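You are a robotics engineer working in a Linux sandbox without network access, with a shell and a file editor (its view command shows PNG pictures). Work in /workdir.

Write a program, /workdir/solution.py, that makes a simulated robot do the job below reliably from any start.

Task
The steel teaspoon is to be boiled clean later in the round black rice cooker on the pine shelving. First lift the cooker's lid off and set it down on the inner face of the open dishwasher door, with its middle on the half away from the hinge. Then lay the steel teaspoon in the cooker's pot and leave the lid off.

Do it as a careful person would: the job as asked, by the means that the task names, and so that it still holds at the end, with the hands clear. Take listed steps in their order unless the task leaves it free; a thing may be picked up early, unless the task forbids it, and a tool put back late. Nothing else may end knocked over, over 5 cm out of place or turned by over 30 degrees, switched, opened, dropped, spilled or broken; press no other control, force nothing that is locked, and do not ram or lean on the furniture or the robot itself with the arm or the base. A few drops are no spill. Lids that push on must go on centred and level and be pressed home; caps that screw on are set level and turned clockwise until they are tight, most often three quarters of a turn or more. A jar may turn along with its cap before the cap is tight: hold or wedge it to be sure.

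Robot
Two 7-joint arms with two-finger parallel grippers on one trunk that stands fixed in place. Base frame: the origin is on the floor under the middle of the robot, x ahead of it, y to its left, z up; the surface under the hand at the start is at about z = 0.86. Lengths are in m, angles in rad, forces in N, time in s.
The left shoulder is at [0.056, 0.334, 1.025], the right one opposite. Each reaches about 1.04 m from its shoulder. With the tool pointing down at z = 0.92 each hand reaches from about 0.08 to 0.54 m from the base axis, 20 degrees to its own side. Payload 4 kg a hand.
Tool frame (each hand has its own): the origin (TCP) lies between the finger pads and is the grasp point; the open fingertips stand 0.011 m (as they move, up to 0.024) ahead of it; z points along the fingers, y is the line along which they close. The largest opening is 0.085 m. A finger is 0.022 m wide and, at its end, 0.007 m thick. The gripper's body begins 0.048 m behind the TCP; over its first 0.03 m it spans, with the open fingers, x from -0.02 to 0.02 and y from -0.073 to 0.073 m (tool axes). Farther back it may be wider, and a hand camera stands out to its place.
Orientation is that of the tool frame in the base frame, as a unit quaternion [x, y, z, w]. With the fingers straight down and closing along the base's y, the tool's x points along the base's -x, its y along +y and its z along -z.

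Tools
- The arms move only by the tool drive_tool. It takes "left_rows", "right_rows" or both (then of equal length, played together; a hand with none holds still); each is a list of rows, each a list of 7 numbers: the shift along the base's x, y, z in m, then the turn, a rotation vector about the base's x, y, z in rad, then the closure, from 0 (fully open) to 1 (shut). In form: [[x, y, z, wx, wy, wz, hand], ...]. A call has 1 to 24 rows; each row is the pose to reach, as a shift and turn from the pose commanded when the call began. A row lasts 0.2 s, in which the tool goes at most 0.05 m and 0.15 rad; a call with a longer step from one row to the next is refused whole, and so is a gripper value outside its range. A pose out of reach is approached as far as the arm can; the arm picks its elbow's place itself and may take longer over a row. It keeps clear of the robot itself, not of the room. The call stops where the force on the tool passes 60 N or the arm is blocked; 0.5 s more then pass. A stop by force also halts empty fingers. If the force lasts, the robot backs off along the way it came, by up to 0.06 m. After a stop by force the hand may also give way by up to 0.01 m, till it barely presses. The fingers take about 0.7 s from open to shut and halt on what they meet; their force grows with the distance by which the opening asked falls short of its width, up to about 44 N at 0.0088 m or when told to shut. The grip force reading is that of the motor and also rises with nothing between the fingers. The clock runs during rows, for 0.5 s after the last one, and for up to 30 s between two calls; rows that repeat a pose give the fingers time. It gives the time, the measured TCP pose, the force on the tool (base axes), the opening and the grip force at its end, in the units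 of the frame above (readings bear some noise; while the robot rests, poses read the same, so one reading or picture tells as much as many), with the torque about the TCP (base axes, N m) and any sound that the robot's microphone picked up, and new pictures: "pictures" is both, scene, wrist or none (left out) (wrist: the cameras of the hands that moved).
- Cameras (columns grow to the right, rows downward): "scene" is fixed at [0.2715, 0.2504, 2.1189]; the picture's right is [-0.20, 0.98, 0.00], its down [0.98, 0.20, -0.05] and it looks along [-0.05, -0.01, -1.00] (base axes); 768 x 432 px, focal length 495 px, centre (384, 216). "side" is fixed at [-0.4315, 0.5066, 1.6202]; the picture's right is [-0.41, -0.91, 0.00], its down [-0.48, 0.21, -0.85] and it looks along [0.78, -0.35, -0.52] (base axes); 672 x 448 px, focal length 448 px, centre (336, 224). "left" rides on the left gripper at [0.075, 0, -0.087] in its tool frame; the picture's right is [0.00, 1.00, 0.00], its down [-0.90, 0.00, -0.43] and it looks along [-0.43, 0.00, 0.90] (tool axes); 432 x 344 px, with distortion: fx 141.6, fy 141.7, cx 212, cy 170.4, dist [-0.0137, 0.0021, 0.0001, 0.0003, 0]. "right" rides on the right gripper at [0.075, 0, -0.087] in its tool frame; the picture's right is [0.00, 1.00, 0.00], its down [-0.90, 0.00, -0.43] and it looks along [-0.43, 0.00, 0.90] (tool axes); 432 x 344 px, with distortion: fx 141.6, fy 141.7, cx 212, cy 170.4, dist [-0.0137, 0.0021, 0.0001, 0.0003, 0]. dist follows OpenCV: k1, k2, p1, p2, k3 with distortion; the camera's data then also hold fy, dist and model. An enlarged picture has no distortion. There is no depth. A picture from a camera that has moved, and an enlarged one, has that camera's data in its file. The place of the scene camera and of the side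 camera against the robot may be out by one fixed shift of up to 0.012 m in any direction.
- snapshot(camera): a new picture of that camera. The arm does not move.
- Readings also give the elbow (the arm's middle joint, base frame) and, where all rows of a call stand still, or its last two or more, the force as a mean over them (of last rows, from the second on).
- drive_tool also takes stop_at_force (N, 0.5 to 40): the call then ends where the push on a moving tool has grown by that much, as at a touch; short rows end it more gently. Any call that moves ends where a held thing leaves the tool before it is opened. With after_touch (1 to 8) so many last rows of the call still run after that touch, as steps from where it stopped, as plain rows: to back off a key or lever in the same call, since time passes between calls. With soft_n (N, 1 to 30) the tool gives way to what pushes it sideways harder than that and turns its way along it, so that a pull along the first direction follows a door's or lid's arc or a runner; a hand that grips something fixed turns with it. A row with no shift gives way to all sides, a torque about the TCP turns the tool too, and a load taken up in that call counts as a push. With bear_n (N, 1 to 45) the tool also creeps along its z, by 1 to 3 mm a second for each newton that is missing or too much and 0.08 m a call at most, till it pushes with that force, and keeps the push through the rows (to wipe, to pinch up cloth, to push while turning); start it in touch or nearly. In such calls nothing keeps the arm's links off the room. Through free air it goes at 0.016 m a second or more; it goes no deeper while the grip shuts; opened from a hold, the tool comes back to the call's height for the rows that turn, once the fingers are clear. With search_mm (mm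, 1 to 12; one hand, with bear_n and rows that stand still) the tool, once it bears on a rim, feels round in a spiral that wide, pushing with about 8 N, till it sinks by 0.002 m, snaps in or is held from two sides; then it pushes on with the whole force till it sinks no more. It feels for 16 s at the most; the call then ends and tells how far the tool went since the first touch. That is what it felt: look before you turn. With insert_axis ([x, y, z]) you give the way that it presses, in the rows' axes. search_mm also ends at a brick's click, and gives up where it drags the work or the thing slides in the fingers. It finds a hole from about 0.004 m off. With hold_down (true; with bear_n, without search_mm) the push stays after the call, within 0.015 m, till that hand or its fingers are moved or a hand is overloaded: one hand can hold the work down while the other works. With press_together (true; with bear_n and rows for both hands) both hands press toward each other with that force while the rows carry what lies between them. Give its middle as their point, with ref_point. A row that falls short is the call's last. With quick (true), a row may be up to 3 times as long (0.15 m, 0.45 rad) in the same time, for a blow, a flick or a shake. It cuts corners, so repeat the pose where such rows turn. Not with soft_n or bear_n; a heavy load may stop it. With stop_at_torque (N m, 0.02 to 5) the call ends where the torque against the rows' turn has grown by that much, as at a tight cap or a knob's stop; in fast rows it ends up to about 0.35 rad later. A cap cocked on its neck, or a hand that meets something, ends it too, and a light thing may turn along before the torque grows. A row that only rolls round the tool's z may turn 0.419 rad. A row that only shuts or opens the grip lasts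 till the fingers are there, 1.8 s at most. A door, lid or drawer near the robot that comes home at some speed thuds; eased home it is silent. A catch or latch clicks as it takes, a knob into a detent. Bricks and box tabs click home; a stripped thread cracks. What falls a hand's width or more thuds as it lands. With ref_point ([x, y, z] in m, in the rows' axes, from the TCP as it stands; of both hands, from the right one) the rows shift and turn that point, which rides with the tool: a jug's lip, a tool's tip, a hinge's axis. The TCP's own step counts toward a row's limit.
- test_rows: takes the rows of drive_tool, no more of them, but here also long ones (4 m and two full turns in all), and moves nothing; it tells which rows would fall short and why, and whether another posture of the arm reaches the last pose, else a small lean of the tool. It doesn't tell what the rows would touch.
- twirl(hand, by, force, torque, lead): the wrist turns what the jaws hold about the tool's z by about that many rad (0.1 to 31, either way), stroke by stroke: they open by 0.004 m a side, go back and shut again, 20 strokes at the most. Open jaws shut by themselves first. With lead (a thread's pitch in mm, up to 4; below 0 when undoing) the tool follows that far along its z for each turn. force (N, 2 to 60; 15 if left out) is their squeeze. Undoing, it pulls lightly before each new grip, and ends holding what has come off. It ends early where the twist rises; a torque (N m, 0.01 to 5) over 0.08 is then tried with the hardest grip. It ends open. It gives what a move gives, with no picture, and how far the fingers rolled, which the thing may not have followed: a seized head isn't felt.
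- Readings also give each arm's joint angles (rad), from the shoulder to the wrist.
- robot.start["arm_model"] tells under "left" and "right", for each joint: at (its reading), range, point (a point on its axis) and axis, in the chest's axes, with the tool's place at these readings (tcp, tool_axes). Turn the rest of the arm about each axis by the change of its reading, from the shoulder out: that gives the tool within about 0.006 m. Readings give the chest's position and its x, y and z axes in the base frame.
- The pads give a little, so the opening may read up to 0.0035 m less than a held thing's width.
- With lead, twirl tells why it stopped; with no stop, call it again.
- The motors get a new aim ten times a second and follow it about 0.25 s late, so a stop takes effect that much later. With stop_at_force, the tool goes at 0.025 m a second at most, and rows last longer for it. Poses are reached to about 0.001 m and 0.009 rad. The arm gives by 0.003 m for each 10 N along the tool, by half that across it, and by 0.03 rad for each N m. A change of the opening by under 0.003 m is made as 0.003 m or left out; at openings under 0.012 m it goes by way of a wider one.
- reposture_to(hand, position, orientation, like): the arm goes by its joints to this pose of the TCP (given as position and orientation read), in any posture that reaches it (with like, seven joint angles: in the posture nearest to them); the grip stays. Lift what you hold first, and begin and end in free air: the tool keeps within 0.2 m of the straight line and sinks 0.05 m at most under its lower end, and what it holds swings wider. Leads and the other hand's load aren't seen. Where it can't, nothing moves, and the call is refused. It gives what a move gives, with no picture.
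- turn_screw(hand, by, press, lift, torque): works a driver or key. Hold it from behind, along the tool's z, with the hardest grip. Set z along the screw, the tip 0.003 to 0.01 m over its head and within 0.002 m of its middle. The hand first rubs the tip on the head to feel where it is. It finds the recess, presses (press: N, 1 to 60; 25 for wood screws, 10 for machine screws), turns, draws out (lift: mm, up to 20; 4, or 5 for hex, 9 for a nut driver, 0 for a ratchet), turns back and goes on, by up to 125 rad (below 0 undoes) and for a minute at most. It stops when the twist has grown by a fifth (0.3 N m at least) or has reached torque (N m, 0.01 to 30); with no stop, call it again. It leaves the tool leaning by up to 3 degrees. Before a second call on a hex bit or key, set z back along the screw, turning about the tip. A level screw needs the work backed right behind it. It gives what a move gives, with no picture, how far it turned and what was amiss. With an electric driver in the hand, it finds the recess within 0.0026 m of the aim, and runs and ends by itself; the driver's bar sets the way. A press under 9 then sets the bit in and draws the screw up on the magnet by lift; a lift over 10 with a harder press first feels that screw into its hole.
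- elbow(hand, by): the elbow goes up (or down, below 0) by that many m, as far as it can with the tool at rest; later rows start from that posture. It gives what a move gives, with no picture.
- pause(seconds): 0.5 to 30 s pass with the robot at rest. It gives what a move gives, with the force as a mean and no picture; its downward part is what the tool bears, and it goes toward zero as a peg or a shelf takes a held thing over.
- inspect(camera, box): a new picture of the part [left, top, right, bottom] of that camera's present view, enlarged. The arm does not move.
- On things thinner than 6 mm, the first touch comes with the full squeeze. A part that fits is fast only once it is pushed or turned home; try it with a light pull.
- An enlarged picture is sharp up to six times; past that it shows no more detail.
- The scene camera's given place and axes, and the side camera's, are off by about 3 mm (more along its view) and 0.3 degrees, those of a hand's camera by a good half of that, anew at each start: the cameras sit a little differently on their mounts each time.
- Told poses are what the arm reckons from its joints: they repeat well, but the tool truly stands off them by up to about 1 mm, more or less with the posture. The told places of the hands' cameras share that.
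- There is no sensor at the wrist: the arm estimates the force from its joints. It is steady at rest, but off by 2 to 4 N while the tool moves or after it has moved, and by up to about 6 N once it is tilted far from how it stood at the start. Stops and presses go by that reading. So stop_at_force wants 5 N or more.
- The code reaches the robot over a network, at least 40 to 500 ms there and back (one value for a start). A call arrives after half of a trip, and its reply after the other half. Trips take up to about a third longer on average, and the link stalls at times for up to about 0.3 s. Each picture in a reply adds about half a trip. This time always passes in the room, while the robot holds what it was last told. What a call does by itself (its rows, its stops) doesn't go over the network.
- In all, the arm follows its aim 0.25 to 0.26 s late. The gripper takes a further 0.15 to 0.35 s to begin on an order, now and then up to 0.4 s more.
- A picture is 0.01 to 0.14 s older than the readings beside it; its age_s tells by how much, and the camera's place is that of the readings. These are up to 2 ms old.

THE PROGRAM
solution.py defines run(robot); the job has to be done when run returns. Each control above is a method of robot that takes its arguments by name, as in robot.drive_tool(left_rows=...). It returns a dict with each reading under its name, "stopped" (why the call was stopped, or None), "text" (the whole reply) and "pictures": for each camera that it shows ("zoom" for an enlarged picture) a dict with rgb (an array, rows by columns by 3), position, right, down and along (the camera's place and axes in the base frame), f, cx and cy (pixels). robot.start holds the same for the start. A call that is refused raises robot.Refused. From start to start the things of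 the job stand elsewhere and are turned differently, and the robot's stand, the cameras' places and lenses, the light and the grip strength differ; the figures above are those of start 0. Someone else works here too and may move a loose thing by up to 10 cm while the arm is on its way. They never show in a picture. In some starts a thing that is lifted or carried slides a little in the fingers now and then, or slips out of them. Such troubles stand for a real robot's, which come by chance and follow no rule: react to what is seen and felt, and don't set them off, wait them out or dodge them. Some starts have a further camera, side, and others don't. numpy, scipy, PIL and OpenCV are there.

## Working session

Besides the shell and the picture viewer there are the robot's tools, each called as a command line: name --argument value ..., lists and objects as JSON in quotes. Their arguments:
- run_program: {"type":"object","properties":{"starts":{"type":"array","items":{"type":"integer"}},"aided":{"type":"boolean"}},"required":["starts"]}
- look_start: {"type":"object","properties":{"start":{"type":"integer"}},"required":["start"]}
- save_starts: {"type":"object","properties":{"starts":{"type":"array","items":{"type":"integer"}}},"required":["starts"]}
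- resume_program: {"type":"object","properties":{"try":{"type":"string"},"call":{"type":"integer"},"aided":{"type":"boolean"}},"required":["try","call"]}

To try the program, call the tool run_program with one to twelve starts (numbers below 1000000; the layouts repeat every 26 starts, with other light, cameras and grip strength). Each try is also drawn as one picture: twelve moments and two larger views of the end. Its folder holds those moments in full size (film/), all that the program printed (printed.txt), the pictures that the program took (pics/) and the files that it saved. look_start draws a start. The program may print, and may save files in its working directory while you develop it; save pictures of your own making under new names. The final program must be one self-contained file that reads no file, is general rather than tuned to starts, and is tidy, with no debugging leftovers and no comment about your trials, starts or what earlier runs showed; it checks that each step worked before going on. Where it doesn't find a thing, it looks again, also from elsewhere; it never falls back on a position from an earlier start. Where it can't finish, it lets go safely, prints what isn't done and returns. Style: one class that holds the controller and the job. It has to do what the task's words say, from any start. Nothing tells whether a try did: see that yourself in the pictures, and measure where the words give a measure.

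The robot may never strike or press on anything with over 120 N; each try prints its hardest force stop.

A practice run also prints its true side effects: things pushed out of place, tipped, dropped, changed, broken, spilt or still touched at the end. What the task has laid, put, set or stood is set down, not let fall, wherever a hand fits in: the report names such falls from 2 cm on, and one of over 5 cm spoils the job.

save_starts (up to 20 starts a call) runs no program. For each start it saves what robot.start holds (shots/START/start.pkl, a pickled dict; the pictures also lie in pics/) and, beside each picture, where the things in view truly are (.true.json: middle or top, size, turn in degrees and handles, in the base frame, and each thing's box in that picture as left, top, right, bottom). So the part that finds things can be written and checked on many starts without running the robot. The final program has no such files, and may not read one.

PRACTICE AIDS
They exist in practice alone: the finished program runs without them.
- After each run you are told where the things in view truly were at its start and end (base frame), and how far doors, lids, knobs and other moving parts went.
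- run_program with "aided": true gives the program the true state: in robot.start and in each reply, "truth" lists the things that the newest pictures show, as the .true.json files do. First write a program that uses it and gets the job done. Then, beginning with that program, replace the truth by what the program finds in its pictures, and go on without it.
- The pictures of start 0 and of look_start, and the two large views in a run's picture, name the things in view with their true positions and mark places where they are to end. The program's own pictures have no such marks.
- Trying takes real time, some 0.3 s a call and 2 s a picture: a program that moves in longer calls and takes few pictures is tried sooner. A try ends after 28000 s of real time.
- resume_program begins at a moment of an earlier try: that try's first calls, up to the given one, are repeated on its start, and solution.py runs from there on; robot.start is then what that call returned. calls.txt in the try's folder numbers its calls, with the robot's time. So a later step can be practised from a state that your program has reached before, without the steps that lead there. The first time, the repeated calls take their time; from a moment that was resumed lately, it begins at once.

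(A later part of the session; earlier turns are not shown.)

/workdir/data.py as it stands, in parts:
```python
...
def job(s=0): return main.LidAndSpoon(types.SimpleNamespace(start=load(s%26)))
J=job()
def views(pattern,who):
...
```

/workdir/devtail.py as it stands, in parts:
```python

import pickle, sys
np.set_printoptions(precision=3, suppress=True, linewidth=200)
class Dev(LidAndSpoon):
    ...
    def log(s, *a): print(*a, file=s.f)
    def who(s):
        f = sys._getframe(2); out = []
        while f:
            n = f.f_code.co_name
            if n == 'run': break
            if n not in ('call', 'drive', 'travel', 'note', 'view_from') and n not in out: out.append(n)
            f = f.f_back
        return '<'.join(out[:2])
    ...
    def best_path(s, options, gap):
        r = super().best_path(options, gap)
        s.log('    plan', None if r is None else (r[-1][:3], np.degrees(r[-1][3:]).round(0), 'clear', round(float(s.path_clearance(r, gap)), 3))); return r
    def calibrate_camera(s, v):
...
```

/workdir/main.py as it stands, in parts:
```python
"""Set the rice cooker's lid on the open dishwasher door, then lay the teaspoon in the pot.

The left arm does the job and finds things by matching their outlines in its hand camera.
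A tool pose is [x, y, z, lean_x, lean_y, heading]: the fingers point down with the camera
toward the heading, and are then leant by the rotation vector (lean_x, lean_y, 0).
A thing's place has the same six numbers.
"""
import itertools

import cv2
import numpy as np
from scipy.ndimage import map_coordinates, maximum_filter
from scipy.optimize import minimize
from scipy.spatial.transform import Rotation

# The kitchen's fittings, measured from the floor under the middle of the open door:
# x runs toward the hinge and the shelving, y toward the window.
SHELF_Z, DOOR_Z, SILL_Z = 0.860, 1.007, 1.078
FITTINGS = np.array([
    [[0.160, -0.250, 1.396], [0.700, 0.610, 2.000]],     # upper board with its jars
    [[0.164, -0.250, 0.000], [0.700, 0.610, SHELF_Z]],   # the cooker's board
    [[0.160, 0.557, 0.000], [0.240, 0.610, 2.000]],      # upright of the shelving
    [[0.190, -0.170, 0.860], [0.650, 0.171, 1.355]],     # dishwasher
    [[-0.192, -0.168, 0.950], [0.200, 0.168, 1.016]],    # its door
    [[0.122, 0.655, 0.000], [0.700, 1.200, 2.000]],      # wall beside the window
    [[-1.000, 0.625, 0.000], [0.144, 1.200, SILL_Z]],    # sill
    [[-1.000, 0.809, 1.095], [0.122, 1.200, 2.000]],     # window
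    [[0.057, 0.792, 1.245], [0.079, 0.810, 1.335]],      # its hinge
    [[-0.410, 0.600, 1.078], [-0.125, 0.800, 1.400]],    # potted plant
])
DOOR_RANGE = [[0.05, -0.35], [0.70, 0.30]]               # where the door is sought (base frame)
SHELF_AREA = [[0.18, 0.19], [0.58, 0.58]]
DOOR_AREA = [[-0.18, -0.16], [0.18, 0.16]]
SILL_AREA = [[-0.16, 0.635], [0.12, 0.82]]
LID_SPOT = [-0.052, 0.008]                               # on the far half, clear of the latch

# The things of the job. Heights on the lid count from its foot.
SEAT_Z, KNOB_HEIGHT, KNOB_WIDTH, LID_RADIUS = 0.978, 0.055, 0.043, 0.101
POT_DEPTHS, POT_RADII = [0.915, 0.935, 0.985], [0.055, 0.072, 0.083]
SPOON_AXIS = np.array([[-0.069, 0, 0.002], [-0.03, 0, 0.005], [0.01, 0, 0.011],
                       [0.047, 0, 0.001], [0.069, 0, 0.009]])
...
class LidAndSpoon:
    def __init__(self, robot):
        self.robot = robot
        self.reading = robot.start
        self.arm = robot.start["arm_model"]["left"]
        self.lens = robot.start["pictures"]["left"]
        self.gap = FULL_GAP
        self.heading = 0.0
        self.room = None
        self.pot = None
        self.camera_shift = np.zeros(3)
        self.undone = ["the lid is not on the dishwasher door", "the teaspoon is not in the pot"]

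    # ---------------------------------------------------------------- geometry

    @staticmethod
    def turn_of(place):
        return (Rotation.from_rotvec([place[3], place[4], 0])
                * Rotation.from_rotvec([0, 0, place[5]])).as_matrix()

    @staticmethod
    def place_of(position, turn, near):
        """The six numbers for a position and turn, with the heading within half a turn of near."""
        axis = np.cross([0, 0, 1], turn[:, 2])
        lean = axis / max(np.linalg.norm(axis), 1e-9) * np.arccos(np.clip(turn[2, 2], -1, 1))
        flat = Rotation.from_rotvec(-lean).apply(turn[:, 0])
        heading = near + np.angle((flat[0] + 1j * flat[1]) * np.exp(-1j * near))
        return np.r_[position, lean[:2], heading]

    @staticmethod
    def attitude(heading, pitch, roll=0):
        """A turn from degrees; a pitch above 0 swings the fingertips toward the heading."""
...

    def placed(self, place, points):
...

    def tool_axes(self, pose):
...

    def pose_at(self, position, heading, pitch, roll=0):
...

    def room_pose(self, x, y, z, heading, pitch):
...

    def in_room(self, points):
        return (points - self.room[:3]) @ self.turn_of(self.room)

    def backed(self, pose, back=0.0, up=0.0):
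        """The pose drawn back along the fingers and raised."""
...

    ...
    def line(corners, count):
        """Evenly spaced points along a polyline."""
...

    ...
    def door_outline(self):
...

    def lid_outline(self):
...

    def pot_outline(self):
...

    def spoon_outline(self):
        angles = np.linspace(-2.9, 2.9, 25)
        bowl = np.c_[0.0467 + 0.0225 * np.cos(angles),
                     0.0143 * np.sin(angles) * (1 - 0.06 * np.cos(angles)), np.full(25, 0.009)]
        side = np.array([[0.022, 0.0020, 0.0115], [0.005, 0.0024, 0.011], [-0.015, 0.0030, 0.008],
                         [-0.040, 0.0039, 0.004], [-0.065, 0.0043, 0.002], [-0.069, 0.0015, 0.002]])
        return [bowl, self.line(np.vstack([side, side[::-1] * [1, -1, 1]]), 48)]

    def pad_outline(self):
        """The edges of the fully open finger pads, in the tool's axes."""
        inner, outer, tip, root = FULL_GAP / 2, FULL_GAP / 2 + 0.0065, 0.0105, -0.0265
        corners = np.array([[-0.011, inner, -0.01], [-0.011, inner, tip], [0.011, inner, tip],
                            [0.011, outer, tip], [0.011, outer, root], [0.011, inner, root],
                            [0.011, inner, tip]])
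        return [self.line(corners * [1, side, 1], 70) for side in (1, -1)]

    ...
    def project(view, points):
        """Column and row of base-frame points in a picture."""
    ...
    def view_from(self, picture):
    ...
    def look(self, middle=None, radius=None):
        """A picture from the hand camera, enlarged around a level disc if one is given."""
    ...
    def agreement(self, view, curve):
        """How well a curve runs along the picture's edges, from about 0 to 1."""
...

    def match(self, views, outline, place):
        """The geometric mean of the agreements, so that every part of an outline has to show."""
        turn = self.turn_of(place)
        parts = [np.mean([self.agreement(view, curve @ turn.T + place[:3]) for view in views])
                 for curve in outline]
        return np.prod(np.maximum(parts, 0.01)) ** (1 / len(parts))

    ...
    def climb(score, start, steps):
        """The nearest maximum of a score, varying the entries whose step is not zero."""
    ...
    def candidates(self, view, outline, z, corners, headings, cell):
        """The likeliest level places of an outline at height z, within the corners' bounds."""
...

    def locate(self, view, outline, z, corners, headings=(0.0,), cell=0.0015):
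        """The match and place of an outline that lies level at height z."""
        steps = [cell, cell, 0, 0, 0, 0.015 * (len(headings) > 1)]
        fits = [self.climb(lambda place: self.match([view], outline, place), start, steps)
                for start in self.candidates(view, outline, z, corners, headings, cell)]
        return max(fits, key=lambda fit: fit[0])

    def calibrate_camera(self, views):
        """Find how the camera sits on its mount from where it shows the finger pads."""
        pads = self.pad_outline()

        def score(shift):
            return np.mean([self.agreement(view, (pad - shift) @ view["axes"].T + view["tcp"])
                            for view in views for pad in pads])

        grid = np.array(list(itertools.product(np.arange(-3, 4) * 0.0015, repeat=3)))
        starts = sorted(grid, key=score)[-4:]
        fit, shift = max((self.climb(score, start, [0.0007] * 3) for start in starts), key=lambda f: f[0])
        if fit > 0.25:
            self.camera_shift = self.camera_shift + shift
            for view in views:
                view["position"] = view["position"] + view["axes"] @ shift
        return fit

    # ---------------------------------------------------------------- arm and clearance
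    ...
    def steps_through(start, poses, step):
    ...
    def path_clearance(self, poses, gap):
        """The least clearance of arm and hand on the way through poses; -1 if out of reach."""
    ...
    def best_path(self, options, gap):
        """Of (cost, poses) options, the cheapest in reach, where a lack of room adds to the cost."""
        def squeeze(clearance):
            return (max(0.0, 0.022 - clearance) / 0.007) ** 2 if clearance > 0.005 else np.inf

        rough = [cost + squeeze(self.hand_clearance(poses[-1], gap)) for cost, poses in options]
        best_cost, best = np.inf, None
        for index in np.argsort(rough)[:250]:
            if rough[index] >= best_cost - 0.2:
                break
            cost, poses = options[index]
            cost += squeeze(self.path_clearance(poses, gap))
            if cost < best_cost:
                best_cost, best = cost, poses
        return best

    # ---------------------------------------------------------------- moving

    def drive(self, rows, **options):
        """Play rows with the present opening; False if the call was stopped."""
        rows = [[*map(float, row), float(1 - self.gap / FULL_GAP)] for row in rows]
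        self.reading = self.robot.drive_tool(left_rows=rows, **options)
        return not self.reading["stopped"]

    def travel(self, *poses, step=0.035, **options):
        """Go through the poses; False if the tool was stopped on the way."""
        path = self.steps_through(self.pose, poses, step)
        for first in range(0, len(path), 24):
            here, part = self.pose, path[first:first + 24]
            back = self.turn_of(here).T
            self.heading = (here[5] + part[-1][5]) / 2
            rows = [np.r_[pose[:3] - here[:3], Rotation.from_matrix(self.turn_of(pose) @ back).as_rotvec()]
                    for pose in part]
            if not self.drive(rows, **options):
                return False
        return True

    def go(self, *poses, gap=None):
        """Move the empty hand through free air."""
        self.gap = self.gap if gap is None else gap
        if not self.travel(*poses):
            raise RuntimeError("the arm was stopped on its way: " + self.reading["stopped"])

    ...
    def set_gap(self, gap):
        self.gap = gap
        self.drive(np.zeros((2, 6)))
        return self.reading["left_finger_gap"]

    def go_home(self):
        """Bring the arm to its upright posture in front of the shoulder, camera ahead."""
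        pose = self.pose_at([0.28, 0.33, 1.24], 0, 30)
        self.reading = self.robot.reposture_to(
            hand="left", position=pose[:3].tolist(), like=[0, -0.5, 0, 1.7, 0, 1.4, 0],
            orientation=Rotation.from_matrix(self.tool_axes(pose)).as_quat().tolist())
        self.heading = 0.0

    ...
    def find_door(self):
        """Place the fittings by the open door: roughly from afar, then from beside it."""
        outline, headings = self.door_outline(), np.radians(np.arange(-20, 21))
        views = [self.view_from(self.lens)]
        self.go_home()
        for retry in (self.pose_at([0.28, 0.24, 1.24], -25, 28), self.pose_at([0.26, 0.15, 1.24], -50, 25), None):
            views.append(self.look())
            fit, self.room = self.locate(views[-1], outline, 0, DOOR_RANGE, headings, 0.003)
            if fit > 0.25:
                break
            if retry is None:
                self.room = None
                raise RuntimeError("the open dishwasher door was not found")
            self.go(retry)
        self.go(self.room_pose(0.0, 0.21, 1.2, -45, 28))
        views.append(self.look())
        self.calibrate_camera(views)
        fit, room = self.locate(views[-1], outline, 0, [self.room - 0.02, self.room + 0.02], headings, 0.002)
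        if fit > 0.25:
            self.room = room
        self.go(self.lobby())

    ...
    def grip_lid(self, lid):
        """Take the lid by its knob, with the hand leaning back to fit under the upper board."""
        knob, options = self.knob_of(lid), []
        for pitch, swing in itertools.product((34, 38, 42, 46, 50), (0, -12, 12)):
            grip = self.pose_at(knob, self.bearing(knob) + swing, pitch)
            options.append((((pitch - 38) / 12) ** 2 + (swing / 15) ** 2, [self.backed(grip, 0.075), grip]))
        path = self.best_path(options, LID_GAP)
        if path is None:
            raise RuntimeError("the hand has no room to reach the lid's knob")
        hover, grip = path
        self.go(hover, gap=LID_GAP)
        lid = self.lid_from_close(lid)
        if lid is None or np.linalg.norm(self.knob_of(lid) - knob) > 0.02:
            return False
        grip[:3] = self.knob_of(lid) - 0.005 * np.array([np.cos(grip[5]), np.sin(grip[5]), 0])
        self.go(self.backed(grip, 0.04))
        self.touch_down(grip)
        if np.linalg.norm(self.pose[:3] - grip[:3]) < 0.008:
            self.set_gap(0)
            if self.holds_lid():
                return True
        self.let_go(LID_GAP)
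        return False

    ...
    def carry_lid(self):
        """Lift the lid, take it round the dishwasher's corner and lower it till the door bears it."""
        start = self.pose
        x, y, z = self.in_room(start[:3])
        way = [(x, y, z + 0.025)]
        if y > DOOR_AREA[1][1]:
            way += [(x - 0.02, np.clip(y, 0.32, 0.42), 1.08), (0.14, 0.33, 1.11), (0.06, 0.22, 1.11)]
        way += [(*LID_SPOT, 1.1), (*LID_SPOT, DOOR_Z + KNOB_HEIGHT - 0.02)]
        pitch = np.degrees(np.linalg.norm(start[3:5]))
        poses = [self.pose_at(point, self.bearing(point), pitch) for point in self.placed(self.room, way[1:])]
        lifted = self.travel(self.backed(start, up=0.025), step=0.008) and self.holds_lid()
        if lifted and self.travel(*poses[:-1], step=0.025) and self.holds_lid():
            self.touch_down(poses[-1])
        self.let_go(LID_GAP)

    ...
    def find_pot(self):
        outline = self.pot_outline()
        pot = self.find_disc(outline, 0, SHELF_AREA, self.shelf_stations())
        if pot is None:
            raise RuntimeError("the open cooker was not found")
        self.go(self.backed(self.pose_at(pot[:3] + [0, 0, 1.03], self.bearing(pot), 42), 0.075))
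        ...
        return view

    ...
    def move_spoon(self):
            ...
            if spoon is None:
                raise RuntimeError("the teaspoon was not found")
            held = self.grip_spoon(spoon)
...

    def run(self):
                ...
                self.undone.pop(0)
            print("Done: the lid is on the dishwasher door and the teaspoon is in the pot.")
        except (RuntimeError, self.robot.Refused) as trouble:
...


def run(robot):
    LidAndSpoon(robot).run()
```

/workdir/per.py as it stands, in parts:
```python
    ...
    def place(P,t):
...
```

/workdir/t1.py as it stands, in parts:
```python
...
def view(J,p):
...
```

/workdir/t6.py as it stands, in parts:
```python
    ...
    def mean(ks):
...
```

View /workdir/v/a.png

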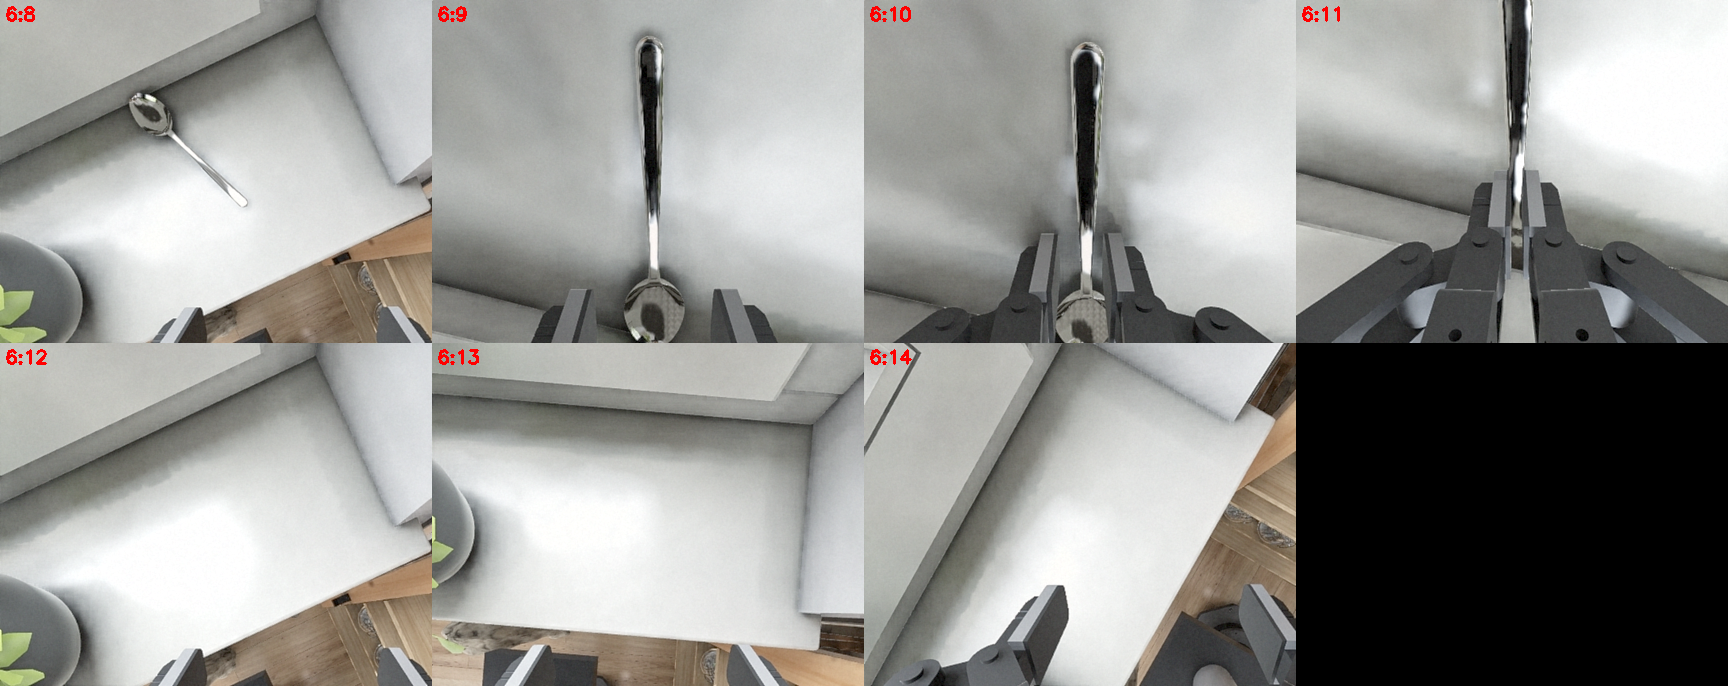

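```bash
cd /workdir && cp main.py main_v2.py && python3 - <<'E'
s=open('main_v2.py').read()
def part(a,b): return s[s.index(a):s.index(b)]
H='    # ---------------------------------------------------------------- '
head='''"""Set the rice cooker's lid on the open dishwasher door, then lay the teaspoon in the pot.

The left arm does the job and finds things by matching their outlines in its hand camera.
A flat-lying spoon can only be pinched with the very fingertips, so it is first set with its
handle over the edge of the window sill, where the pads can take it with their middles.

A tool pose is [x, y, z, lean_x, lean_y, heading]: the fingers point down with the camera
toward the heading, and are then leant by the rotation vector (lean_x, lean_y, 0).
A thing's place has the same six numbers.
"""
import itertools

import cv2
import numpy as np
from scipy.ndimage import map_coordinates, maximum_filter
from scipy.optimize import minimize
from scipy.spatial.transform import Rotation

# The kitchen's fittings, measured from the floor under the middle of the open door:
# x runs toward the hinge and the shelving, y toward the window.
SHELF_Z, DOOR_Z, SILL_Z, SILL_EDGE = 0.860, 1.009, 1.078, 0.613
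FITTINGS = np.array([
    [[0.160, -0.250, 1.396], [0.700, 0.610, 2.000]],       # upper board with its jars
    [[0.164, -0.250, 0.000], [0.700, 0.610, SHELF_Z]],     # the cooker's board
    [[0.160, 0.557, 0.000], [0.240, 0.610, 2.000]],        # upright of the shelving
    [[0.190, -0.170, 0.860], [0.650, 0.171, 1.355]],       # dishwasher
    [[-0.192, -0.168, 0.950], [0.200, 0.168, 1.016]],      # its door
    [[0.122, 0.655, 0.000], [0.700, 1.200, 2.000]],        # wall beside the window
    [[-1.000, SILL_EDGE, 0.000], [0.144, 1.200, SILL_Z]],  # sill
    [[-1.000, 0.809, 1.095], [0.122, 1.200, 2.000]],       # window
    [[0.057, 0.792, 1.245], [0.079, 0.810, 1.335]],        # its hinge
    [[-0.410, 0.600, 1.078], [-0.125, 0.800, 1.400]],      # potted plant
])
DOOR_RANGE = [[0.05, -0.35], [0.70, 0.30]]                 # where the door is sought (base frame)
LID_SPOT = [-0.052, 0.008]                                 # on the far half, clear of the latch
TURNING_SPOT = [-0.005, 0.680]                             # the roomiest part of the sill

# Areas that are searched, and stations (x, y, z, heading, pitch) to look at them from.
SHELF_AREA = [[0.17, 0.19], [0.58, 0.58]]
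DOOR_AREA = [[-0.18, -0.16], [0.18, 0.16]]
SILL_AREA = [[-0.18, 0.60], [0.11, 0.82]]
SHELF_STATIONS = [(0.15, 0.38, 1.15, 0, 42), (0.22, 0.32, 1.10, 0, 42), (0.27, 0.43, 1.09, 0, 42)]
DOOR_STATIONS = [(-0.03, 0.15, 1.19, -55, 28), (0.02, 0.10, 1.19, -70, 28)]
SILL_STATIONS = [(-0.01, 0.59, 1.20, 65, 25), (-0.02, 0.61, 1.20, 95, 25), (-0.04, 0.64, 1.20, 30, 25)]
LOBBY = (0.07, 0.38, 1.15, 0, 35)                          # free space between the three areas

# The things of the job. Heights on the lid count from its foot, lengths along the spoon
# from the middle of its bowl toward the bowl's tip.
SEAT_Z, KNOB_HEIGHT, KNOB_WIDTH, LID_RADIUS = 0.978, 0.055, 0.043, 0.101
POT_LEVELS, POT_RADII = [0.915, 0.935, 0.985], [0.055, 0.072, 0.083]
HANDLE_SIDE = np.array([[-0.0265, 0.002, 0.0116], [-0.0415, 0.002, 0.0116], [-0.0665, 0.003, 0.0073],
                        [-0.0915, 0.004, 0.0031], [-0.1135, 0.0041, 0.0026]])
NECK, ON_SILL = -0.040, 0.065                              # where it is pinched; what stays on the sill

# The hand: how far the nearly shut fingertips stand ahead of the TCP, and the openings used.
TIP, FULL_GAP, LID_GAP, HANDLE_GAP, PINCH_GAP = 0.024, 0.085, 0.070, 0.038, 0.018
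ATTEMPTS, MISHAPS = 14, 3


class LidAndSpoon:
    def __init__(self, robot):
        self.robot = robot
        self.reading = robot.start
        self.arm = robot.start["arm_model"]["left"]
        self.lens = robot.start["pictures"]["left"]
        self.camera_shift = np.zeros(3)
        self.gap = FULL_GAP
        self.heading = 0.0
        self.trail = []                                    # poses passed since the last station
        self.taken_at = 0                                  # the trail's length at the last grip
        self.misses = 0                                    # approaches that ended with an empty hand
        self.room = None
        self.pot = None
        self.spoon_left_sill = False

'''
geometry=part(H+'geometry',H+'outlines').replace('''    def in_room(self''','''    def pose_holding(self, held, position, turn, near):
        """The pose that gives a held thing this position and turn."""
        turn = turn @ self.turn_of(held).T
        return self.place_of(position - turn @ held[:3], turn, near)

    def in_room(self''')
outl=part(H+'outlines',H+'seeing')
outl=outl[:outl.index('    def spoon_outline')]+'''    def spoon_outline(self, grow=0.0):
        """The two halves of the bowl and the two sides of the handle, widened by grow."""
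        angles = np.linspace(0, 2.7, 15)
        bowl = np.c_[(0.0225 + grow) * np.cos(angles),
                     (0.0141 + grow) * np.sin(angles) * (1 - 0.13 * np.cos(angles)), np.full(15, 0.009)]
        handle = self.line([*(HANDLE_SIDE + [0, grow, 0]), [-0.117 - grow, 0, 0.0026]], 25)
        return [part * [1, side, 1] for part in (bowl, handle) for side in (1, -1)]

'''+outl[outl.index('    def pad_outline'):]
see=part(H+'seeing',H+'arm and')
see=see.replace('''    @staticmethod
    def edges(rgb):
        """Edges as complex numbers: crispness as size, twice the gradient's direction as angle."""
        tone = cv2.GaussianBlur(np.log(rgb.astype(np.float32) + 20), (0, 0), 1.0)
''','''    @staticmethod
    def tone(rgb):
        return cv2.GaussianBlur(np.log(rgb.astype(np.float32) + 20), (0, 0), 1.0)

    def edges(self, rgb):
        """Edges as complex numbers: crispness as size, twice the gradient's direction as angle."""
        tone = self.tone(rgb)
''')
see=see.replace('''    def match(self, views, outline, place):''','''    def match(self, view, outline, place):''').replace('''        parts = [np.mean([self.agreement(view, curve @ turn.T + place[:3]) for view in views])
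                 for curve in outline]
''','''        parts = [self.agreement(view, curve @ turn.T + place[:3]) for curve in outline]
''')
see=see[:see.index('    def locate(')]+'''    def locate(self, view, outline, z, corners, headings=(0.0,), cell=0.0015, weight=lambda place: 1):
        """The match and place of an outline that lies level at height z."""
        def score(place):
            return self.match(view, outline, place) * weight(place)

        swing = np.radians([0, 0, 0, 0, 0, len(headings) > 1])
        starts = sorted(self.candidates(view, outline, z, corners, headings, cell), key=score)[-6:]
        starts = [max((start + k * swing for k in range(-8, 9)), key=score) for start in starts]
        return max((self.climb(score, start, swing + [cell, cell, 0, 0, 0, 0]) for start in starts),
                   key=lambda fit: fit[0])

    def locate_spoon(self, view, z, corners, cell, headings=np.radians(np.arange(0, 360, 2.5))):
        """As locate, for the spoon: its steel also has to show more fine detail than its surroundings."""
        tone = self.tone(view["rgb"])
        detail = np.abs(tone - cv2.GaussianBlur(tone, (0, 0), 1.5)).mean(2)
        detail = np.log(cv2.GaussianBlur(detail, (0, 0), 1.0) + 0.0005)
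        bands = [[np.vstack(part) for part in zip(*map(self.spoon_outline, grows))]
                 for grows in ((0, -0.0012), (0.0035, 0.005, 0.007))]

        def glitter(place):
            turn = self.turn_of(place)
            inside, outside = np.array([
                [map_coordinates(detail, self.project(view, part @ turn.T + place[:3])[::-1],
                                 order=1, mode="nearest").mean() for part in band] for band in bands])
            return np.prod(1 + np.exp(outside - inside)) ** -0.5

        return self.locate(view, self.spoon_outline(), z, corners, headings, cell, glitter)

'''+see[see.index('    def calibrate_camera'):].replace('        return fit\n','')
arm=part(H+'arm and',H+'moving').replace('POT_DEPTHS','POT_LEVELS')
open('p1.py','w').write(head+geometry+outl+see+arm)
E
cp p1.py main.py && cat > t11.py <<'E'
from data import *
from multiprocessing import Pool
def work(v):
    T=v['truth']['teaspoon'];c=np.array(T['centre']);tp=np.r_[c[:2],1.078,0,0,np.radians(T['yaw'])];tp[:3]=J.placed(tp,[0.0475,0,0])
    near=np.linalg.norm(v['tcp'][:2]-c[:2])<0.035
    e=tp.copy()
    if not near: e[:2]+=v['tcp'][:2]-c[:2]
    t=time.time();f,p=J.locate_spoon(v,1.078,[e-0.015,e+0.015],0.0006,tp[5]+np.radians(np.arange(-12,13)))
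    G=[[-0.04,0,0]];er=((J.placed(p,G)-J.placed(tp,G))@J.turn_of(tp))[0]*1000
    flip=v['axes'][:,0]@J.turn_of(tp)[:,0]<0
    return (near,v['gap']<0.03,flip,round(f,2),v['run'][:3]+v['run'][9:],v['id'],er[0].round(1),er[1].round(1),np.degrees(p[5]-tp[5]).round(1),round(time.time()-t,1))
if __name__=='__main__':
    cv2.setNumThreads(0)
    with Pool(2) as P: A=sorted(P.map(work,views('0[01][089]_*','spoon_from_close')))
    for k,g in itertools.groupby(A,key=lambda a:a[:3]):
        g=list(g);E=np.array([a[6:] for a in g]);print('near,narrow,flip',*k,len(g),'fits',[float(a[3]) for a in g][:40:(1 if len(g)<14 else 2)],'mean',E.mean(0).round(1),'max',abs(E).max(0))
E
time python3 t11.py
cat > t12.py <<'E'
from data import *
from multiprocessing import Pool
def work(v):
    islid='lid' in v['who']
    c=np.r_[v['truth']['rice cooker lid' if islid else 'rice cooker']['centre'][:2],0.978,0,0,0]
    rim,knob=J.lid_outline()
    f1,l=J.locate(v,[rim],c[2],[c-0.04,c+0.04],cell=0.001)
    f2,k=J.locate(v,[knob],c[2],[l-0.012,l+0.012],cell=0.0006)
    d=(k-l)[:2]/0.045
    s=l+np.r_[-0.01*d,0,-d[1],d[0],0]
    f3,p=J.climb(lambda p:J.match(v,[rim,knob],p),s,[0.001,0.001,0.002,0.02,0.02,0])
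    return islid,v['run'][:3]+v['run'][9:],np.round([f1,f2,f3],2),((k-c)[:2]*1000).round(1),((J.placed(p,[0,0,.055])-c[:3]-[0,0,.055])*1000).round(1),np.degrees(p[3:5]).round(1)
if __name__=='__main__':
    cv2.setNumThreads(0)
    with Pool(2) as P: A=P.map(work,[v for v in views('0[01][089]_*','lid_from_close,find_pot') if 'find_disc' not in v['who']])
    for k in (1,0):
        B=np.array([np.r_[a[2],a[3],a[4],a[5]] for a in A if a[0]==k]);print(k,len(B));print(np.percentile(B,[0,10,50,90,100],axis=0).round(2))
E
time python3 t12.py
```

```text
near,narrow,flip False False False 4 fits [0.03, 0.04, 0.04, 0.06] mean [-20.6 -14.6  -1.5   0.5] max [58.6 50.8 12.9  0.5]
near,narrow,flip False False True 4 fits [0.01, 0.02, 0.02, 0.02] mean [9.4 7.4 3.6 0.5] max [52.6 78.4 11.8  0.5]
near,narrow,flip False True True 1 fits [0.02] mean [-13.1  54.8  17.5   0.5] max [13.1 54.8 17.5  0.5]
near,narrow,flip True False False 20 fits [0.2, 0.28, 0.29, 0.34, 0.34, 0.35, 0.38, 0.41, 0.47, 0.51] mean [-0.7  0.1 -0.4  0.5] max [6.1 2.5 2.4 0.5]
near,narrow,flip True False True 12 fits [0.21, 0.26, 0.27, 0.32, 0.33, 0.35, 0.37, 0.4, 0.42, 0.43, 0.48, 0.48] mean [ 1.1  0.3 -0.1  0.5] max [5.3 1.5 1.  0.6]
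near,narrow,flip True True False 20 fits [0.15, 0.25, 0.26, 0.27, 0.32, 0.33, 0.37, 0.38, 0.39, 0.47] mean [ 0.   0.4 -0.9  0.5] max [ 2.9 10.6  8.3  0.5]
near,narrow,flip True True True 12 fits [0.13, 0.14, 0.15, 0.15, 0.18, 0.22, 0.22, 0.27, 0.33, 0.33, 0.36, 0.4] mean [-0.3  0.1 -0.3  0.5] max [7.9 3.9 3.6 0.5]
1 25
[[ 0.26  0.25  0.17 -3.2  -2.1  -3.   -2.2  -2.2  -4.9  -4.7 ]
 [ 0.27  0.34  0.27 -2.52 -1.38 -2.32 -1.32 -1.16 -2.   -3.36]
 [ 0.34  0.53  0.45 -1.   -0.3  -1.1  -0.2   0.4   0.   -0.3 ]
 [ 0.43  0.62  0.5   0.26  1.56 -0.04  1.56  1.6   0.44  0.2 ]
 [ 0.45  0.68  0.53  0.8   2.6   0.6   2.3   2.    6.8   0.5 ]]
0 45
[[  0.18   0.11   0.07  -8.1  -10.6   -8.4  -13.    -8.4  -17.7  -11.6 ]
 [  0.22   0.13   0.08  -2.6   -3.62  -1.92  -2.92  -3.8  -14.04  -4.66]
 [  0.29   0.16   0.12   0.8    8.1    1.6    8.3   -1.2   -9.5    3.4 ]
 [  0.37   0.19   0.19   4.94  11.22   4.94  11.4    0.86   2.48   7.58]
 [  0.4    0.22   0.23  26.6   13.    26.    13.1    2.8   14.1   14.6 ]]
real	0m22.174s
user	0m37.022s
sys	0m1.089s

real	0m5.690s
user	0m9.040s
sys	0m0.297s
```

```bash
cd /workdir && cat > p2.py <<'E'
    # ---------------------------------------------------------------- moving

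    def drive(self, rows, **options):
        """Play rows with the present opening; False if the call was stopped."""
        rows = [[*map(float, row), float(1 - self.gap / FULL_GAP)] for row in rows]
        self.reading = self.robot.drive_tool(left_rows=rows, **options)
        return not self.reading["stopped"]

    def travel(self, *poses, step=0.035, **options):
        """Go through the poses; False if the tool was stopped on the way."""
        path = self.steps_through(self.pose, poses, step)
        for first in range(0, len(path), 24):
            here, part = self.pose, path[first:first + 24]
            back = self.turn_of(here).T
            self.heading = (here[5] + part[-1][5]) / 2
            rows = [np.r_[pose[:3] - here[:3], Rotation.from_matrix(self.turn_of(pose) @ back).as_rotvec()]
                    for pose in part]
            ran = self.drive(rows, **options)
            offsets = np.linalg.norm((part - self.pose) * [1, 1, 1, 0.1, 0.1, 0.1], axis=1)
            self.trail += part[:offsets.argmin() + 1]
            if not ran:
                return False
            if offsets[-1] > 0.012:
                raise RuntimeError("the arm fell short of a pose")
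        return True

    def go(self, *poses, gap=None):
        """Move the empty hand through free air."""
        self.gap = self.gap if gap is None else gap
        if not self.travel(*poses):
            raise RuntimeError("the arm was stopped on its way")

    def go_to(self, station):
        """Move the empty hand to a station, by way of the lobby if that is far."""
        pose = self.room_pose(*station)
        far = np.linalg.norm((pose - self.pose)[:3]) > 0.2
        self.go(*[self.room_pose(*LOBBY), pose] if far else [pose], gap=FULL_GAP)
        self.trail = [pose]

    def go_home(self):
        """Bring the arm to its upright posture in front of the shoulder, camera ahead."""
        pose = self.pose_at([0.28, 0.33, 1.24], 0, 30)
        self.reading = self.robot.reposture_to(
            hand="left", position=pose[:3].tolist(), like=[0, -0.5, 0, 1.7, 0, 1.4, 0],
            orientation=Rotation.from_matrix(self.tool_axes(pose)).as_quat().tolist())
        self.heading, self.trail = 0.0, [pose]

    def touch_down(self, pose, beyond=0.0, force=6):
        """Creep to a pose, and lower by beyond, till something is met; True unless that was well short of it."""
        for _ in range(2):
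            self.travel(self.backed(pose, up=-beyond), step=0.003, stop_at_force=force)
            if self.pose[2] < pose[2] + 0.008:
                return True
        return False

    def set_gap(self, gap):
        self.gap = gap
        self.drive(np.zeros((2, 6)))

    def shut(self):
        """Grip, and give the width of what is held."""
        self.set_gap(0)
        self.taken_at = len(self.trail)
        return self.reading["left_finger_gap"]

    def holds(self):
        return self.gap == 0 and self.reading["left_finger_gap"] > 0.0008

    def carry(self, *poses, step=0.025):
        """Move with a thing in the hand; False if it has slipped out."""
        if not self.travel(*poses, step=step):
            self.set_gap(0)
            if self.holds():
                raise RuntimeError("the arm was stopped with its load")
        return self.holds()

    def withdraw(self):
        """Go back along the trail to the last station, leaving a held thing where it was taken."""
        way = list(self.trail)
        if self.holds():
            way, carried = way[:self.taken_at], way[self.taken_at:]
            self.travel(*[pose for pose in carried[::-1] if np.linalg.norm((pose - way[-1])[:3]) > 0.02])
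            self.touch_down(way[-1], 0.005)
            self.set_gap(min(self.reading["left_finger_gap"] + 0.02, FULL_GAP))
        self.go(*way[::-1])

    # ---------------------------------------------------------------- the kitchen

    def find_door(self):
        """Place the fittings by the open door: roughly from afar, then from beside it."""
        outline, headings = self.door_outline(), np.radians(np.arange(-20, 21))
        views = [self.view_from(self.lens)]
        self.go_home()
        for retry in (self.pose_at([0.28, 0.24, 1.24], -25, 28), self.pose_at([0.26, 0.15, 1.24], -50, 25), None):
            views.append(self.look())
            fit, self.room = self.locate(views[-1], outline, 0, DOOR_RANGE, headings, 0.003)
            if fit > 0.25:
                break
            if retry is None:
                raise RuntimeError("the open dishwasher door was not found")
            self.go(retry)
        self.go(self.room_pose(0.0, 0.21, 1.2, -45, 28))
        views.append(self.look())
        self.calibrate_camera(views)
        fit, room = self.locate(views[-1], outline, 0, [self.room - 0.02, self.room + 0.02], headings, 0.002)
        if fit > 0.25:
            self.room = room
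        self.go_to(LOBBY)

    def align_with_sill(self, view):
        """Shift the fittings so that the sill's edge lies where a picture shows it."""
        edge = [self.line([[-0.1, SILL_EDGE, SILL_Z], [0.12, SILL_EDGE, SILL_Z]], 80)]
        rooms = [np.r_[self.placed(self.room, [0, y, 0]), self.room[3:]] for y in np.arange(-0.008, 0.008, 0.0003)]
        fits = [self.match(view, edge, room) for room in rooms]
        if max(fits) > 0.5:
            self.room = rooms[np.argmax(fits)]

    def survey(self, stations, area, z, radius):
        """A picture of a level area from one station after another, each with the area's corners."""
        corners = self.placed(self.room, [[x, y, z] for x, y in itertools.product(*zip(*area))])
        for station in np.roll(stations, -self.misses, axis=0):
            self.go_to(station)
            yield self.look(corners.mean(0), radius), corners

    # ---------------------------------------------------------------- the lid

    def find_lid(self):
        """The place of the lid's rim, on the cooker or on the door; the nearer is searched first."""
        searches = [(SHELF_STATIONS, SHELF_AREA, SEAT_Z), (DOOR_STATIONS, DOOR_AREA, DOOR_Z)]
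        for stations, area, z in searches[::-1] if self.lid_left_shelf else searches:
            for view, corners in self.survey(stations, area, z, 0.23):
                fit, lid = self.locate(view, self.lid_outline()[:1], z, corners)
                if fit > 0.25:
                    return lid
        raise RuntimeError("the lid was not found")

    def knob_from_close(self, lid):
        """The middle of the knob's top as seen from over the lid, which may lie askew; or None."""
        rim, knob = self.lid_outline()
        view = self.look(lid[:3] + [0, 0, 0.02], 0.115)
        _, by_rim = self.locate(view, [rim], lid[2], [lid - 0.04, lid + 0.04], cell=0.001)
        _, by_knob = self.locate(view, [knob], lid[2], [by_rim - 0.012, by_rim + 0.012], cell=0.0006)
        x, y = (by_knob - by_rim)[:2] / KNOB_HEIGHT
        fit, lid = self.climb(lambda place: self.match(view, [rim, knob], place),
                              by_rim + [0, 0, 0, -y, x, 0], [0.001, 0.001, 0.002, 0.02, 0.02, 0])
        return self.placed(lid, [0, 0, KNOB_HEIGHT]) if fit > 0.14 else None

    def grip_lid(self, lid):
        """Take the lid by its knob, with the hand leaning back to fit under the upper board."""
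        aim, options = self.placed(lid, [0, 0, KNOB_HEIGHT]), []
        for pitch, swing in itertools.product((34, 38, 42, 46, 50), (0, -12, 12)):
            grip = self.pose_at(aim, self.bearing(aim) + swing, pitch)
            options.append((((pitch - 38) / 12) ** 2 + (swing / 15) ** 2, [self.backed(grip, 0.075), grip]))
        hover, grip = self.best_path(options, LID_GAP)
        self.go(hover, gap=LID_GAP)
        knob = self.knob_from_close(lid)
        if knob is None or np.linalg.norm(knob - aim) > 0.025:
            return False
        grip[:3] = knob - 0.005 * np.array([np.cos(grip[5]), np.sin(grip[5]), 0])
        self.go(self.backed(grip, 0.04))
        if self.touch_down(grip) and abs(self.shut() - KNOB_WIDTH) < 0.004:
            return True
        self.release_lid()
        return False

    def release_lid(self):
        self.set_gap(LID_GAP)
        self.go(self.backed(self.pose, 0.06, 0.01))

    def carry_lid(self):
        """Lift the lid, take it round the dishwasher's corner and lower it till the door bears it."""
        start = self.pose
        x, y, _ = self.in_room(start[:3])
        way = [(*LID_SPOT, 1.1), (*LID_SPOT, DOOR_Z + KNOB_HEIGHT + 0.003)]
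        if y > DOOR_AREA[1][1] + 0.05:
            way = [(x - 0.02, np.clip(y, 0.32, 0.42), 1.08), (0.14, 0.33, 1.11), (0.06, 0.22, 1.11), *way]
        pitch = np.degrees(np.linalg.norm(start[3:5]))
        *poses, rest = (self.pose_at(point, self.bearing(point), pitch) for point in self.placed(self.room, way))
        if self.carry(self.backed(start, up=0.025), step=0.008) and self.carry(*poses):
            self.touch_down(rest, 0.02)
        self.lid_left_shelf = self.in_room(self.pose[:3])[0] < SHELF_AREA[0][0]
        self.release_lid()

    def lid_step(self):
        """True if the lid is seen in its place on the door; if it isn't there, try to bring it there."""
        lid = self.find_lid()
        x, y, _ = self.in_room(lid[:3])
        if -0.11 < x < -0.035 and abs(y) < 0.07:
            return True
        if self.grip_lid(lid):
            self.carry_lid()
        else:
            self.misses += 1
        return False

    # ---------------------------------------------------------------- the pot

    def find_pot(self):
        for view, corners in self.survey(SHELF_STATIONS, SHELF_AREA, POT_LEVELS[-1], 0.23):
            fit, pot = self.locate(view, self.pot_outline(), 0, corners)
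            if fit > 0.22:
                self.pot = pot
                return
        raise RuntimeError("the open cooker was not found")

    def pot_from_close(self):
        """Bring the pot's place up to date from over its rim, and give the picture."""
        view = self.look(self.pot[:3] + [0, 0, POT_LEVELS[-1]], 0.11)
        fit, pot = self.locate(view, self.pot_outline(), 0, [self.pot - 0.11, self.pot + 0.11], cell=0.001)
        if fit < 0.15 and np.linalg.norm(pot - self.pot) > 0.008:
            self.pot = None
            raise RuntimeError("the cooker was lost from sight")
        self.pot = pot
        return view

    def spoon_in_pot(self):
        for swing in (0, -25, 25):
            self.go(self.backed(self.pose_at(self.pot[:3] + [0, 0, 1.03], self.bearing(self.pot) + swing, 42), 0.075),
                    gap=FULL_GAP)
            view = self.pot_from_close()
            if self.locate_spoon(view, POT_LEVELS[0], [self.pot - 0.065, self.pot + 0.065], 0.0009)[0] > 0.125:
                return True
        return False

    # ---------------------------------------------------------------- the teaspoon

    def find_spoon(self):
        """The spoon's place on the sill or, after a slip, on the cooker's board."""
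        sightings = []
        searches = [(SILL_STATIONS, SILL_AREA, SILL_Z, 0.16), (SHELF_STATIONS, SHELF_AREA, SHELF_Z, 0.2)]
        for stations, area, z, radius in searches:
            for view, corners in self.survey(stations, area, z, radius):
                if z == SILL_Z:
                    self.align_with_sill(view)
                sightings.append(self.locate_spoon(view, z, corners, 0.0011))
                if sightings[-1][0] > 0.15:
                    return sightings[-1][1]
            for (_, one), (_, other) in itertools.combinations(sightings, 2):
                if np.linalg.norm(self.placed(one, HANDLE_SIDE) - self.placed(other, HANDLE_SIDE)) < 0.015:
                    return one
        raise RuntimeError("the teaspoon was not found")

    def spoon_from_close(self, spoon):
        view = self.look(self.placed(spoon, [-0.047, 0, 0]), 0.08)
        fit, spoon = self.locate_spoon(view, spoon[2], [spoon - 0.015, spoon + 0.015], 0.0006,
                                       spoon[5] + np.radians(np.arange(-12, 13)))
        return spoon if fit > 0.1 else None

    def free_handle(self, spoon):
        """Where along the spoon the fingers pass down clear of the sill's edge; None if they can't."""
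        _, y, z = self.in_room(spoon[:3])
        square, askew = np.sin(spoon[5] - self.room[5]), abs(np.cos(spoon[5] - self.room[5]))
        if z < SILL_Z - 0.01 or square < 0.9:
            return None
        along = -0.011 - (y - SILL_EDGE + 0.004 + askew * (HANDLE_GAP / 2 + 0.007)) / square
        return along if along > -0.102 else None

    def spoon_grips(self, spoon):
        """The ways to grip the spoon, with their costs: deep by its free handle, or else by a pinch."""
        heading, near = np.degrees(spoon[5]), np.radians(self.bearing(spoon))
        along = self.free_handle(spoon)
        if along is not None:
            yield 0, self.place_of(self.placed(spoon, [along, 0, 0.002]), self.attitude(heading + 180, 0), 0)
            return
        for along, flip, pitch, roll in itertools.product((NECK, -0.07, -0.1), (180, 0),
                                                          range(-24, 25, 4), range(-20, 21, 4)):
            turn = self.attitude(heading + flip, pitch, roll)
            rise = 0.011 * abs(turn[2, 0]) + (PINCH_GAP / 2 + 0.007) * abs(turn[2, 1])
            grip = self.place_of(self.placed(spoon, [along, 0, rise]) + TIP * turn[:, 2], turn, near)
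            to_turn = np.degrees(grip[5] - self.room[5]) - (90 - flip)
            liked = NECK if self.misses % 4 < 2 else -0.07
            yield (roll / 8) ** 2 + (pitch / 10) ** 2 + (to_turn / 150) ** 2 + 150 * abs(along - liked), grip

    def stage_for(self, grip):
        """A pose before the sill or the shelving where the hand is free to turn to a grip's heading."""
        point = [-0.01, 0.58, 1.18] if grip[2] > SILL_Z - 0.05 else [0.07, 0.38, 1.03]
        return np.r_[self.placed(self.room, point), grip[3:5] / 2, grip[5]]

    def grip_spoon(self, spoon, deep):
        """Grip the handle; gives the spoon's place in the hand, or None."""
        gap = HANDLE_GAP if deep else PINCH_GAP
        stage, hover, grip = self.best_path([(cost, [self.stage_for(grip), self.backed(grip, 0.03, 0.03), grip])
                                             for cost, grip in self.spoon_grips(spoon)], gap)
        self.go(stage, hover, gap=HANDLE_GAP)
        seen = self.spoon_from_close(spoon)
        if seen is not None:
            under = (grip - spoon)[:3] @ self.turn_of(spoon)
            if deep:
                under[0] = self.free_handle(seen) or under[0]
            grip = np.r_[self.placed(seen, under), (grip + seen - spoon)[3:]]
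            self.go(self.backed(grip, up=0.035 if deep else 0.018), gap=gap)
            if self.touch_down(grip, 0 if deep else 0.005) and self.spoon_from_close(seen) is not None:
                if self.shut() < 0.013 and self.holds():
                    back = self.turn_of(self.pose).T
                    return self.place_of(back @ (seen - self.pose)[:3], back @ self.turn_of(seen), 0)
        self.release_spoon()
        return None

    def release_spoon(self):
        self.set_gap(max(self.gap, PINCH_GAP, self.reading["left_finger_gap"] + 0.01))
        self.go(self.backed(self.pose, up=0.04), self.stage_for(self.pose))

    def shift_to_edge(self, held):
        """Carry the pinched spoon low over the sill and set it down with its handle over the edge.

        Where the hand can't turn it so, or holds it badly, it is set down in the open for a new pinch.
        """
        start, lift = self.pose, 0.01
        lying = self.turn_of(start) @ self.turn_of(held)
        heading, square = np.degrees(np.arctan2(lying[1, 0], lying[0, 0])), np.degrees(self.room[5]) + 90

        def holding(neck, by):
            turn = self.attitude(heading + by, 0)
            bowl = self.placed(self.room, [*neck, SILL_Z + lift]) - NECK * turn[:, 0]
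            return self.pose_holding(held, bowl, turn, start[5] + np.radians(by))

        options = [(50, [self.backed(start, up=lift), holding(TURNING_SPOT, 0)])]
        if np.linalg.norm(self.placed(held, [NECK, 0, 0]) + [0, 0, TIP]) < 0.04:
            for by in (square - heading) % 360 - np.array([0, 360]):
                turning = [holding(TURNING_SPOT, part) for part in np.linspace(0, by, int(abs(by) / 30) + 2)]
                edge = holding([TURNING_SPOT[0], SILL_EDGE + ON_SILL + NECK], by)
                options.append(((by / 150) ** 2, [self.backed(start, up=lift), *turning, edge]))
        *way, last = self.best_path(options, PINCH_GAP)
        if self.carry(*way, step=0.015):
            lies_flat = self.reading["left_finger_gap"] > 0.0045
            if not lies_flat and len(way) > 1 or self.carry(last, step=0.015):
                self.touch_down(self.backed(self.pose, up=-lift), 0.003)
        self.release_spoon()

    def laying_path(self, held):
        """The way into the pot that ends with the spoon across its middle and the bowl on its bottom."""
        options, bearing = [], self.bearing(self.pot)
        ahead = self.attitude(bearing, 0)[:, 0]
        lean = np.array([ahead[1], -ahead[0]])
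        for swing, dip in itertools.product(range(-90, 91, 30), range(0, 33, 4)):
            lying = self.attitude(bearing + swing + np.degrees(held[5]), -dip)
            bowl = self.pot[:3] + [*(0.04 * lying[:2, 0]), POT_LEVELS[0]]
            lay = self.pose_holding(held, bowl, lying, np.radians(bearing))
            if self.placed(lay, [[0.011, 0, -TIP], [-0.011, 0, -TIP]])[:, 2].min() > POT_LEVELS[0]:
                brink = np.r_[self.pot[:3] + [0, 0, 1.1] - 0.03 * ahead, 0.87 * lean, lay[5]]
                over = np.r_[lay[:2], 1.06, 0.75 * lean, lay[5]]
                options.append(((dip / 12) ** 2 + (swing / 90) ** 2, [brink, over, self.backed(lay, up=0.07), lay]))
        return options

    def carry_to_pot(self, held):
        """Take the spoon over the pot, look where that stands now, and lay the spoon on its bottom."""
        start = self.pose
        if not self.carry(self.backed(start, up=0.03), step=0.01):
            self.release_spoon()
            return
        self.spoon_left_sill = True
        outside = self.room_pose(0.05, 0.47, 1.13, 0, 20)
        outside[5] = (outside[5] + start[5]) / 2
        ways = [(cost, [outside, *poses]) for cost, poses in self.laying_path(held)]
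        if self.carry(*self.best_path(ways, 0.01)[:2], step=0.04):
            self.pot_from_close()
            brink, over, mouth, lay = self.best_path(self.laying_path(held), 0.01)
            if self.carry(over, mouth, step=0.015):
                self.touch_down(lay, 0.01, force=9)
                self.set_gap(0.022)
                self.go(mouth)
            self.go(over, brink)
        else:
            self.go_to(LOBBY)

    def spoon_step(self):
        """True if the spoon is seen in the pot; if it isn't there, take it one step nearer."""
        if self.pot is None:
            self.find_pot()
        if self.spoon_left_sill and self.spoon_in_pot():
            return True
        self.spoon_left_sill = False
        spoon = self.find_spoon()
        deep = self.free_handle(spoon) is not None
        held = self.grip_spoon(spoon, deep)
        if held is None:
            self.misses += 1
        elif deep or spoon[2] < SILL_Z:
            self.carry_to_pot(held)
        else:
            self.shift_to_edge(held)
        return False

    # ---------------------------------------------------------------- the job

    def persist(self, step):
        """Repeat a step till it sees its part done; after a mishap, back out and begin it anew."""
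        mishaps = self.misses = 0
        for _ in range(ATTEMPTS):
            try:
                if step():
                    return
            except (RuntimeError, self.robot.Refused):
                mishaps += 1
                self.withdraw()
                self.go_to(LOBBY)
                if mishaps == MISHAPS:
                    raise
                self.go_home()
        self.go_to(LOBBY)
        raise RuntimeError("every attempt at it failed")

    def run(self):
        lid, spoon = "the lid is not in its place on the door", "the teaspoon is not in the pot"
        undone = f"{lid} and {spoon}"
        try:
            self.find_door()
            for step, undone in ((self.lid_step, undone), (self.spoon_step, spoon), (self.lid_step, lid)):
                self.persist(step)
                self.go_to(LOBBY)
            print("Done: the lid is on the dishwasher door and the teaspoon is in the pot.")
        except (RuntimeError, self.robot.Refused) as trouble:
            print(f"Not done: {undone}, because {trouble}.")


def run(robot):
    LidAndSpoon(robot).run()
E
python3 - <<'E'
s=open('/workdir/p1.py').read()+open('/workdir/p2.py').read()
s=s.replace('''        self.spoon_left_sill = False

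    # ---''','''        self.lid_left_shelf = False
        self.spoon_left_sill = False

    # ---''',1)
s=s.replace('''                best_cost, best = cost, poses
        return best
''','''                best_cost, best = cost, poses
        if best is None:
            raise RuntimeError("the hand has no room to get there")
        return best
''')
open('/workdir/main.py','w').write(s)
d=open('/workdir/devtail.py').read()
d=d.replace("if n not in ('call', 'drive', 'travel', 'note', 'view_from')","if n not in ('call', 'drive', 'travel', 'note', 'view_from', 'locate_spoon', 'look', 'go', 'go_to')")
d=d.replace("        r = super().best_path(options, gap)\n","        t = time.process_time(); r = super().best_path(options, gap); t = time.process_time() - t\n").replace("round(float(s.path_clearance(r, gap)), 3)))","round(float(s.path_clearance(r, gap)), 3), len(r), round(t, 1)))").replace('import pickle, sys','import pickle, sys, time, traceback')
d=d.replace("def run(robot):","    def withdraw(s):\n        s.log('    MISHAP', traceback.format_exc().split('\\n')[-2]); super().withdraw()\ndef run(robot):")
open('/workdir/devtail.py','w').write(d)
E
rm p1.py p2.py; wc main.py; python3 -m pyflakes main.py 2>&1 | head
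```

```text
  831  4940 43388 main.py
python3.13: No module named pyflakes
```

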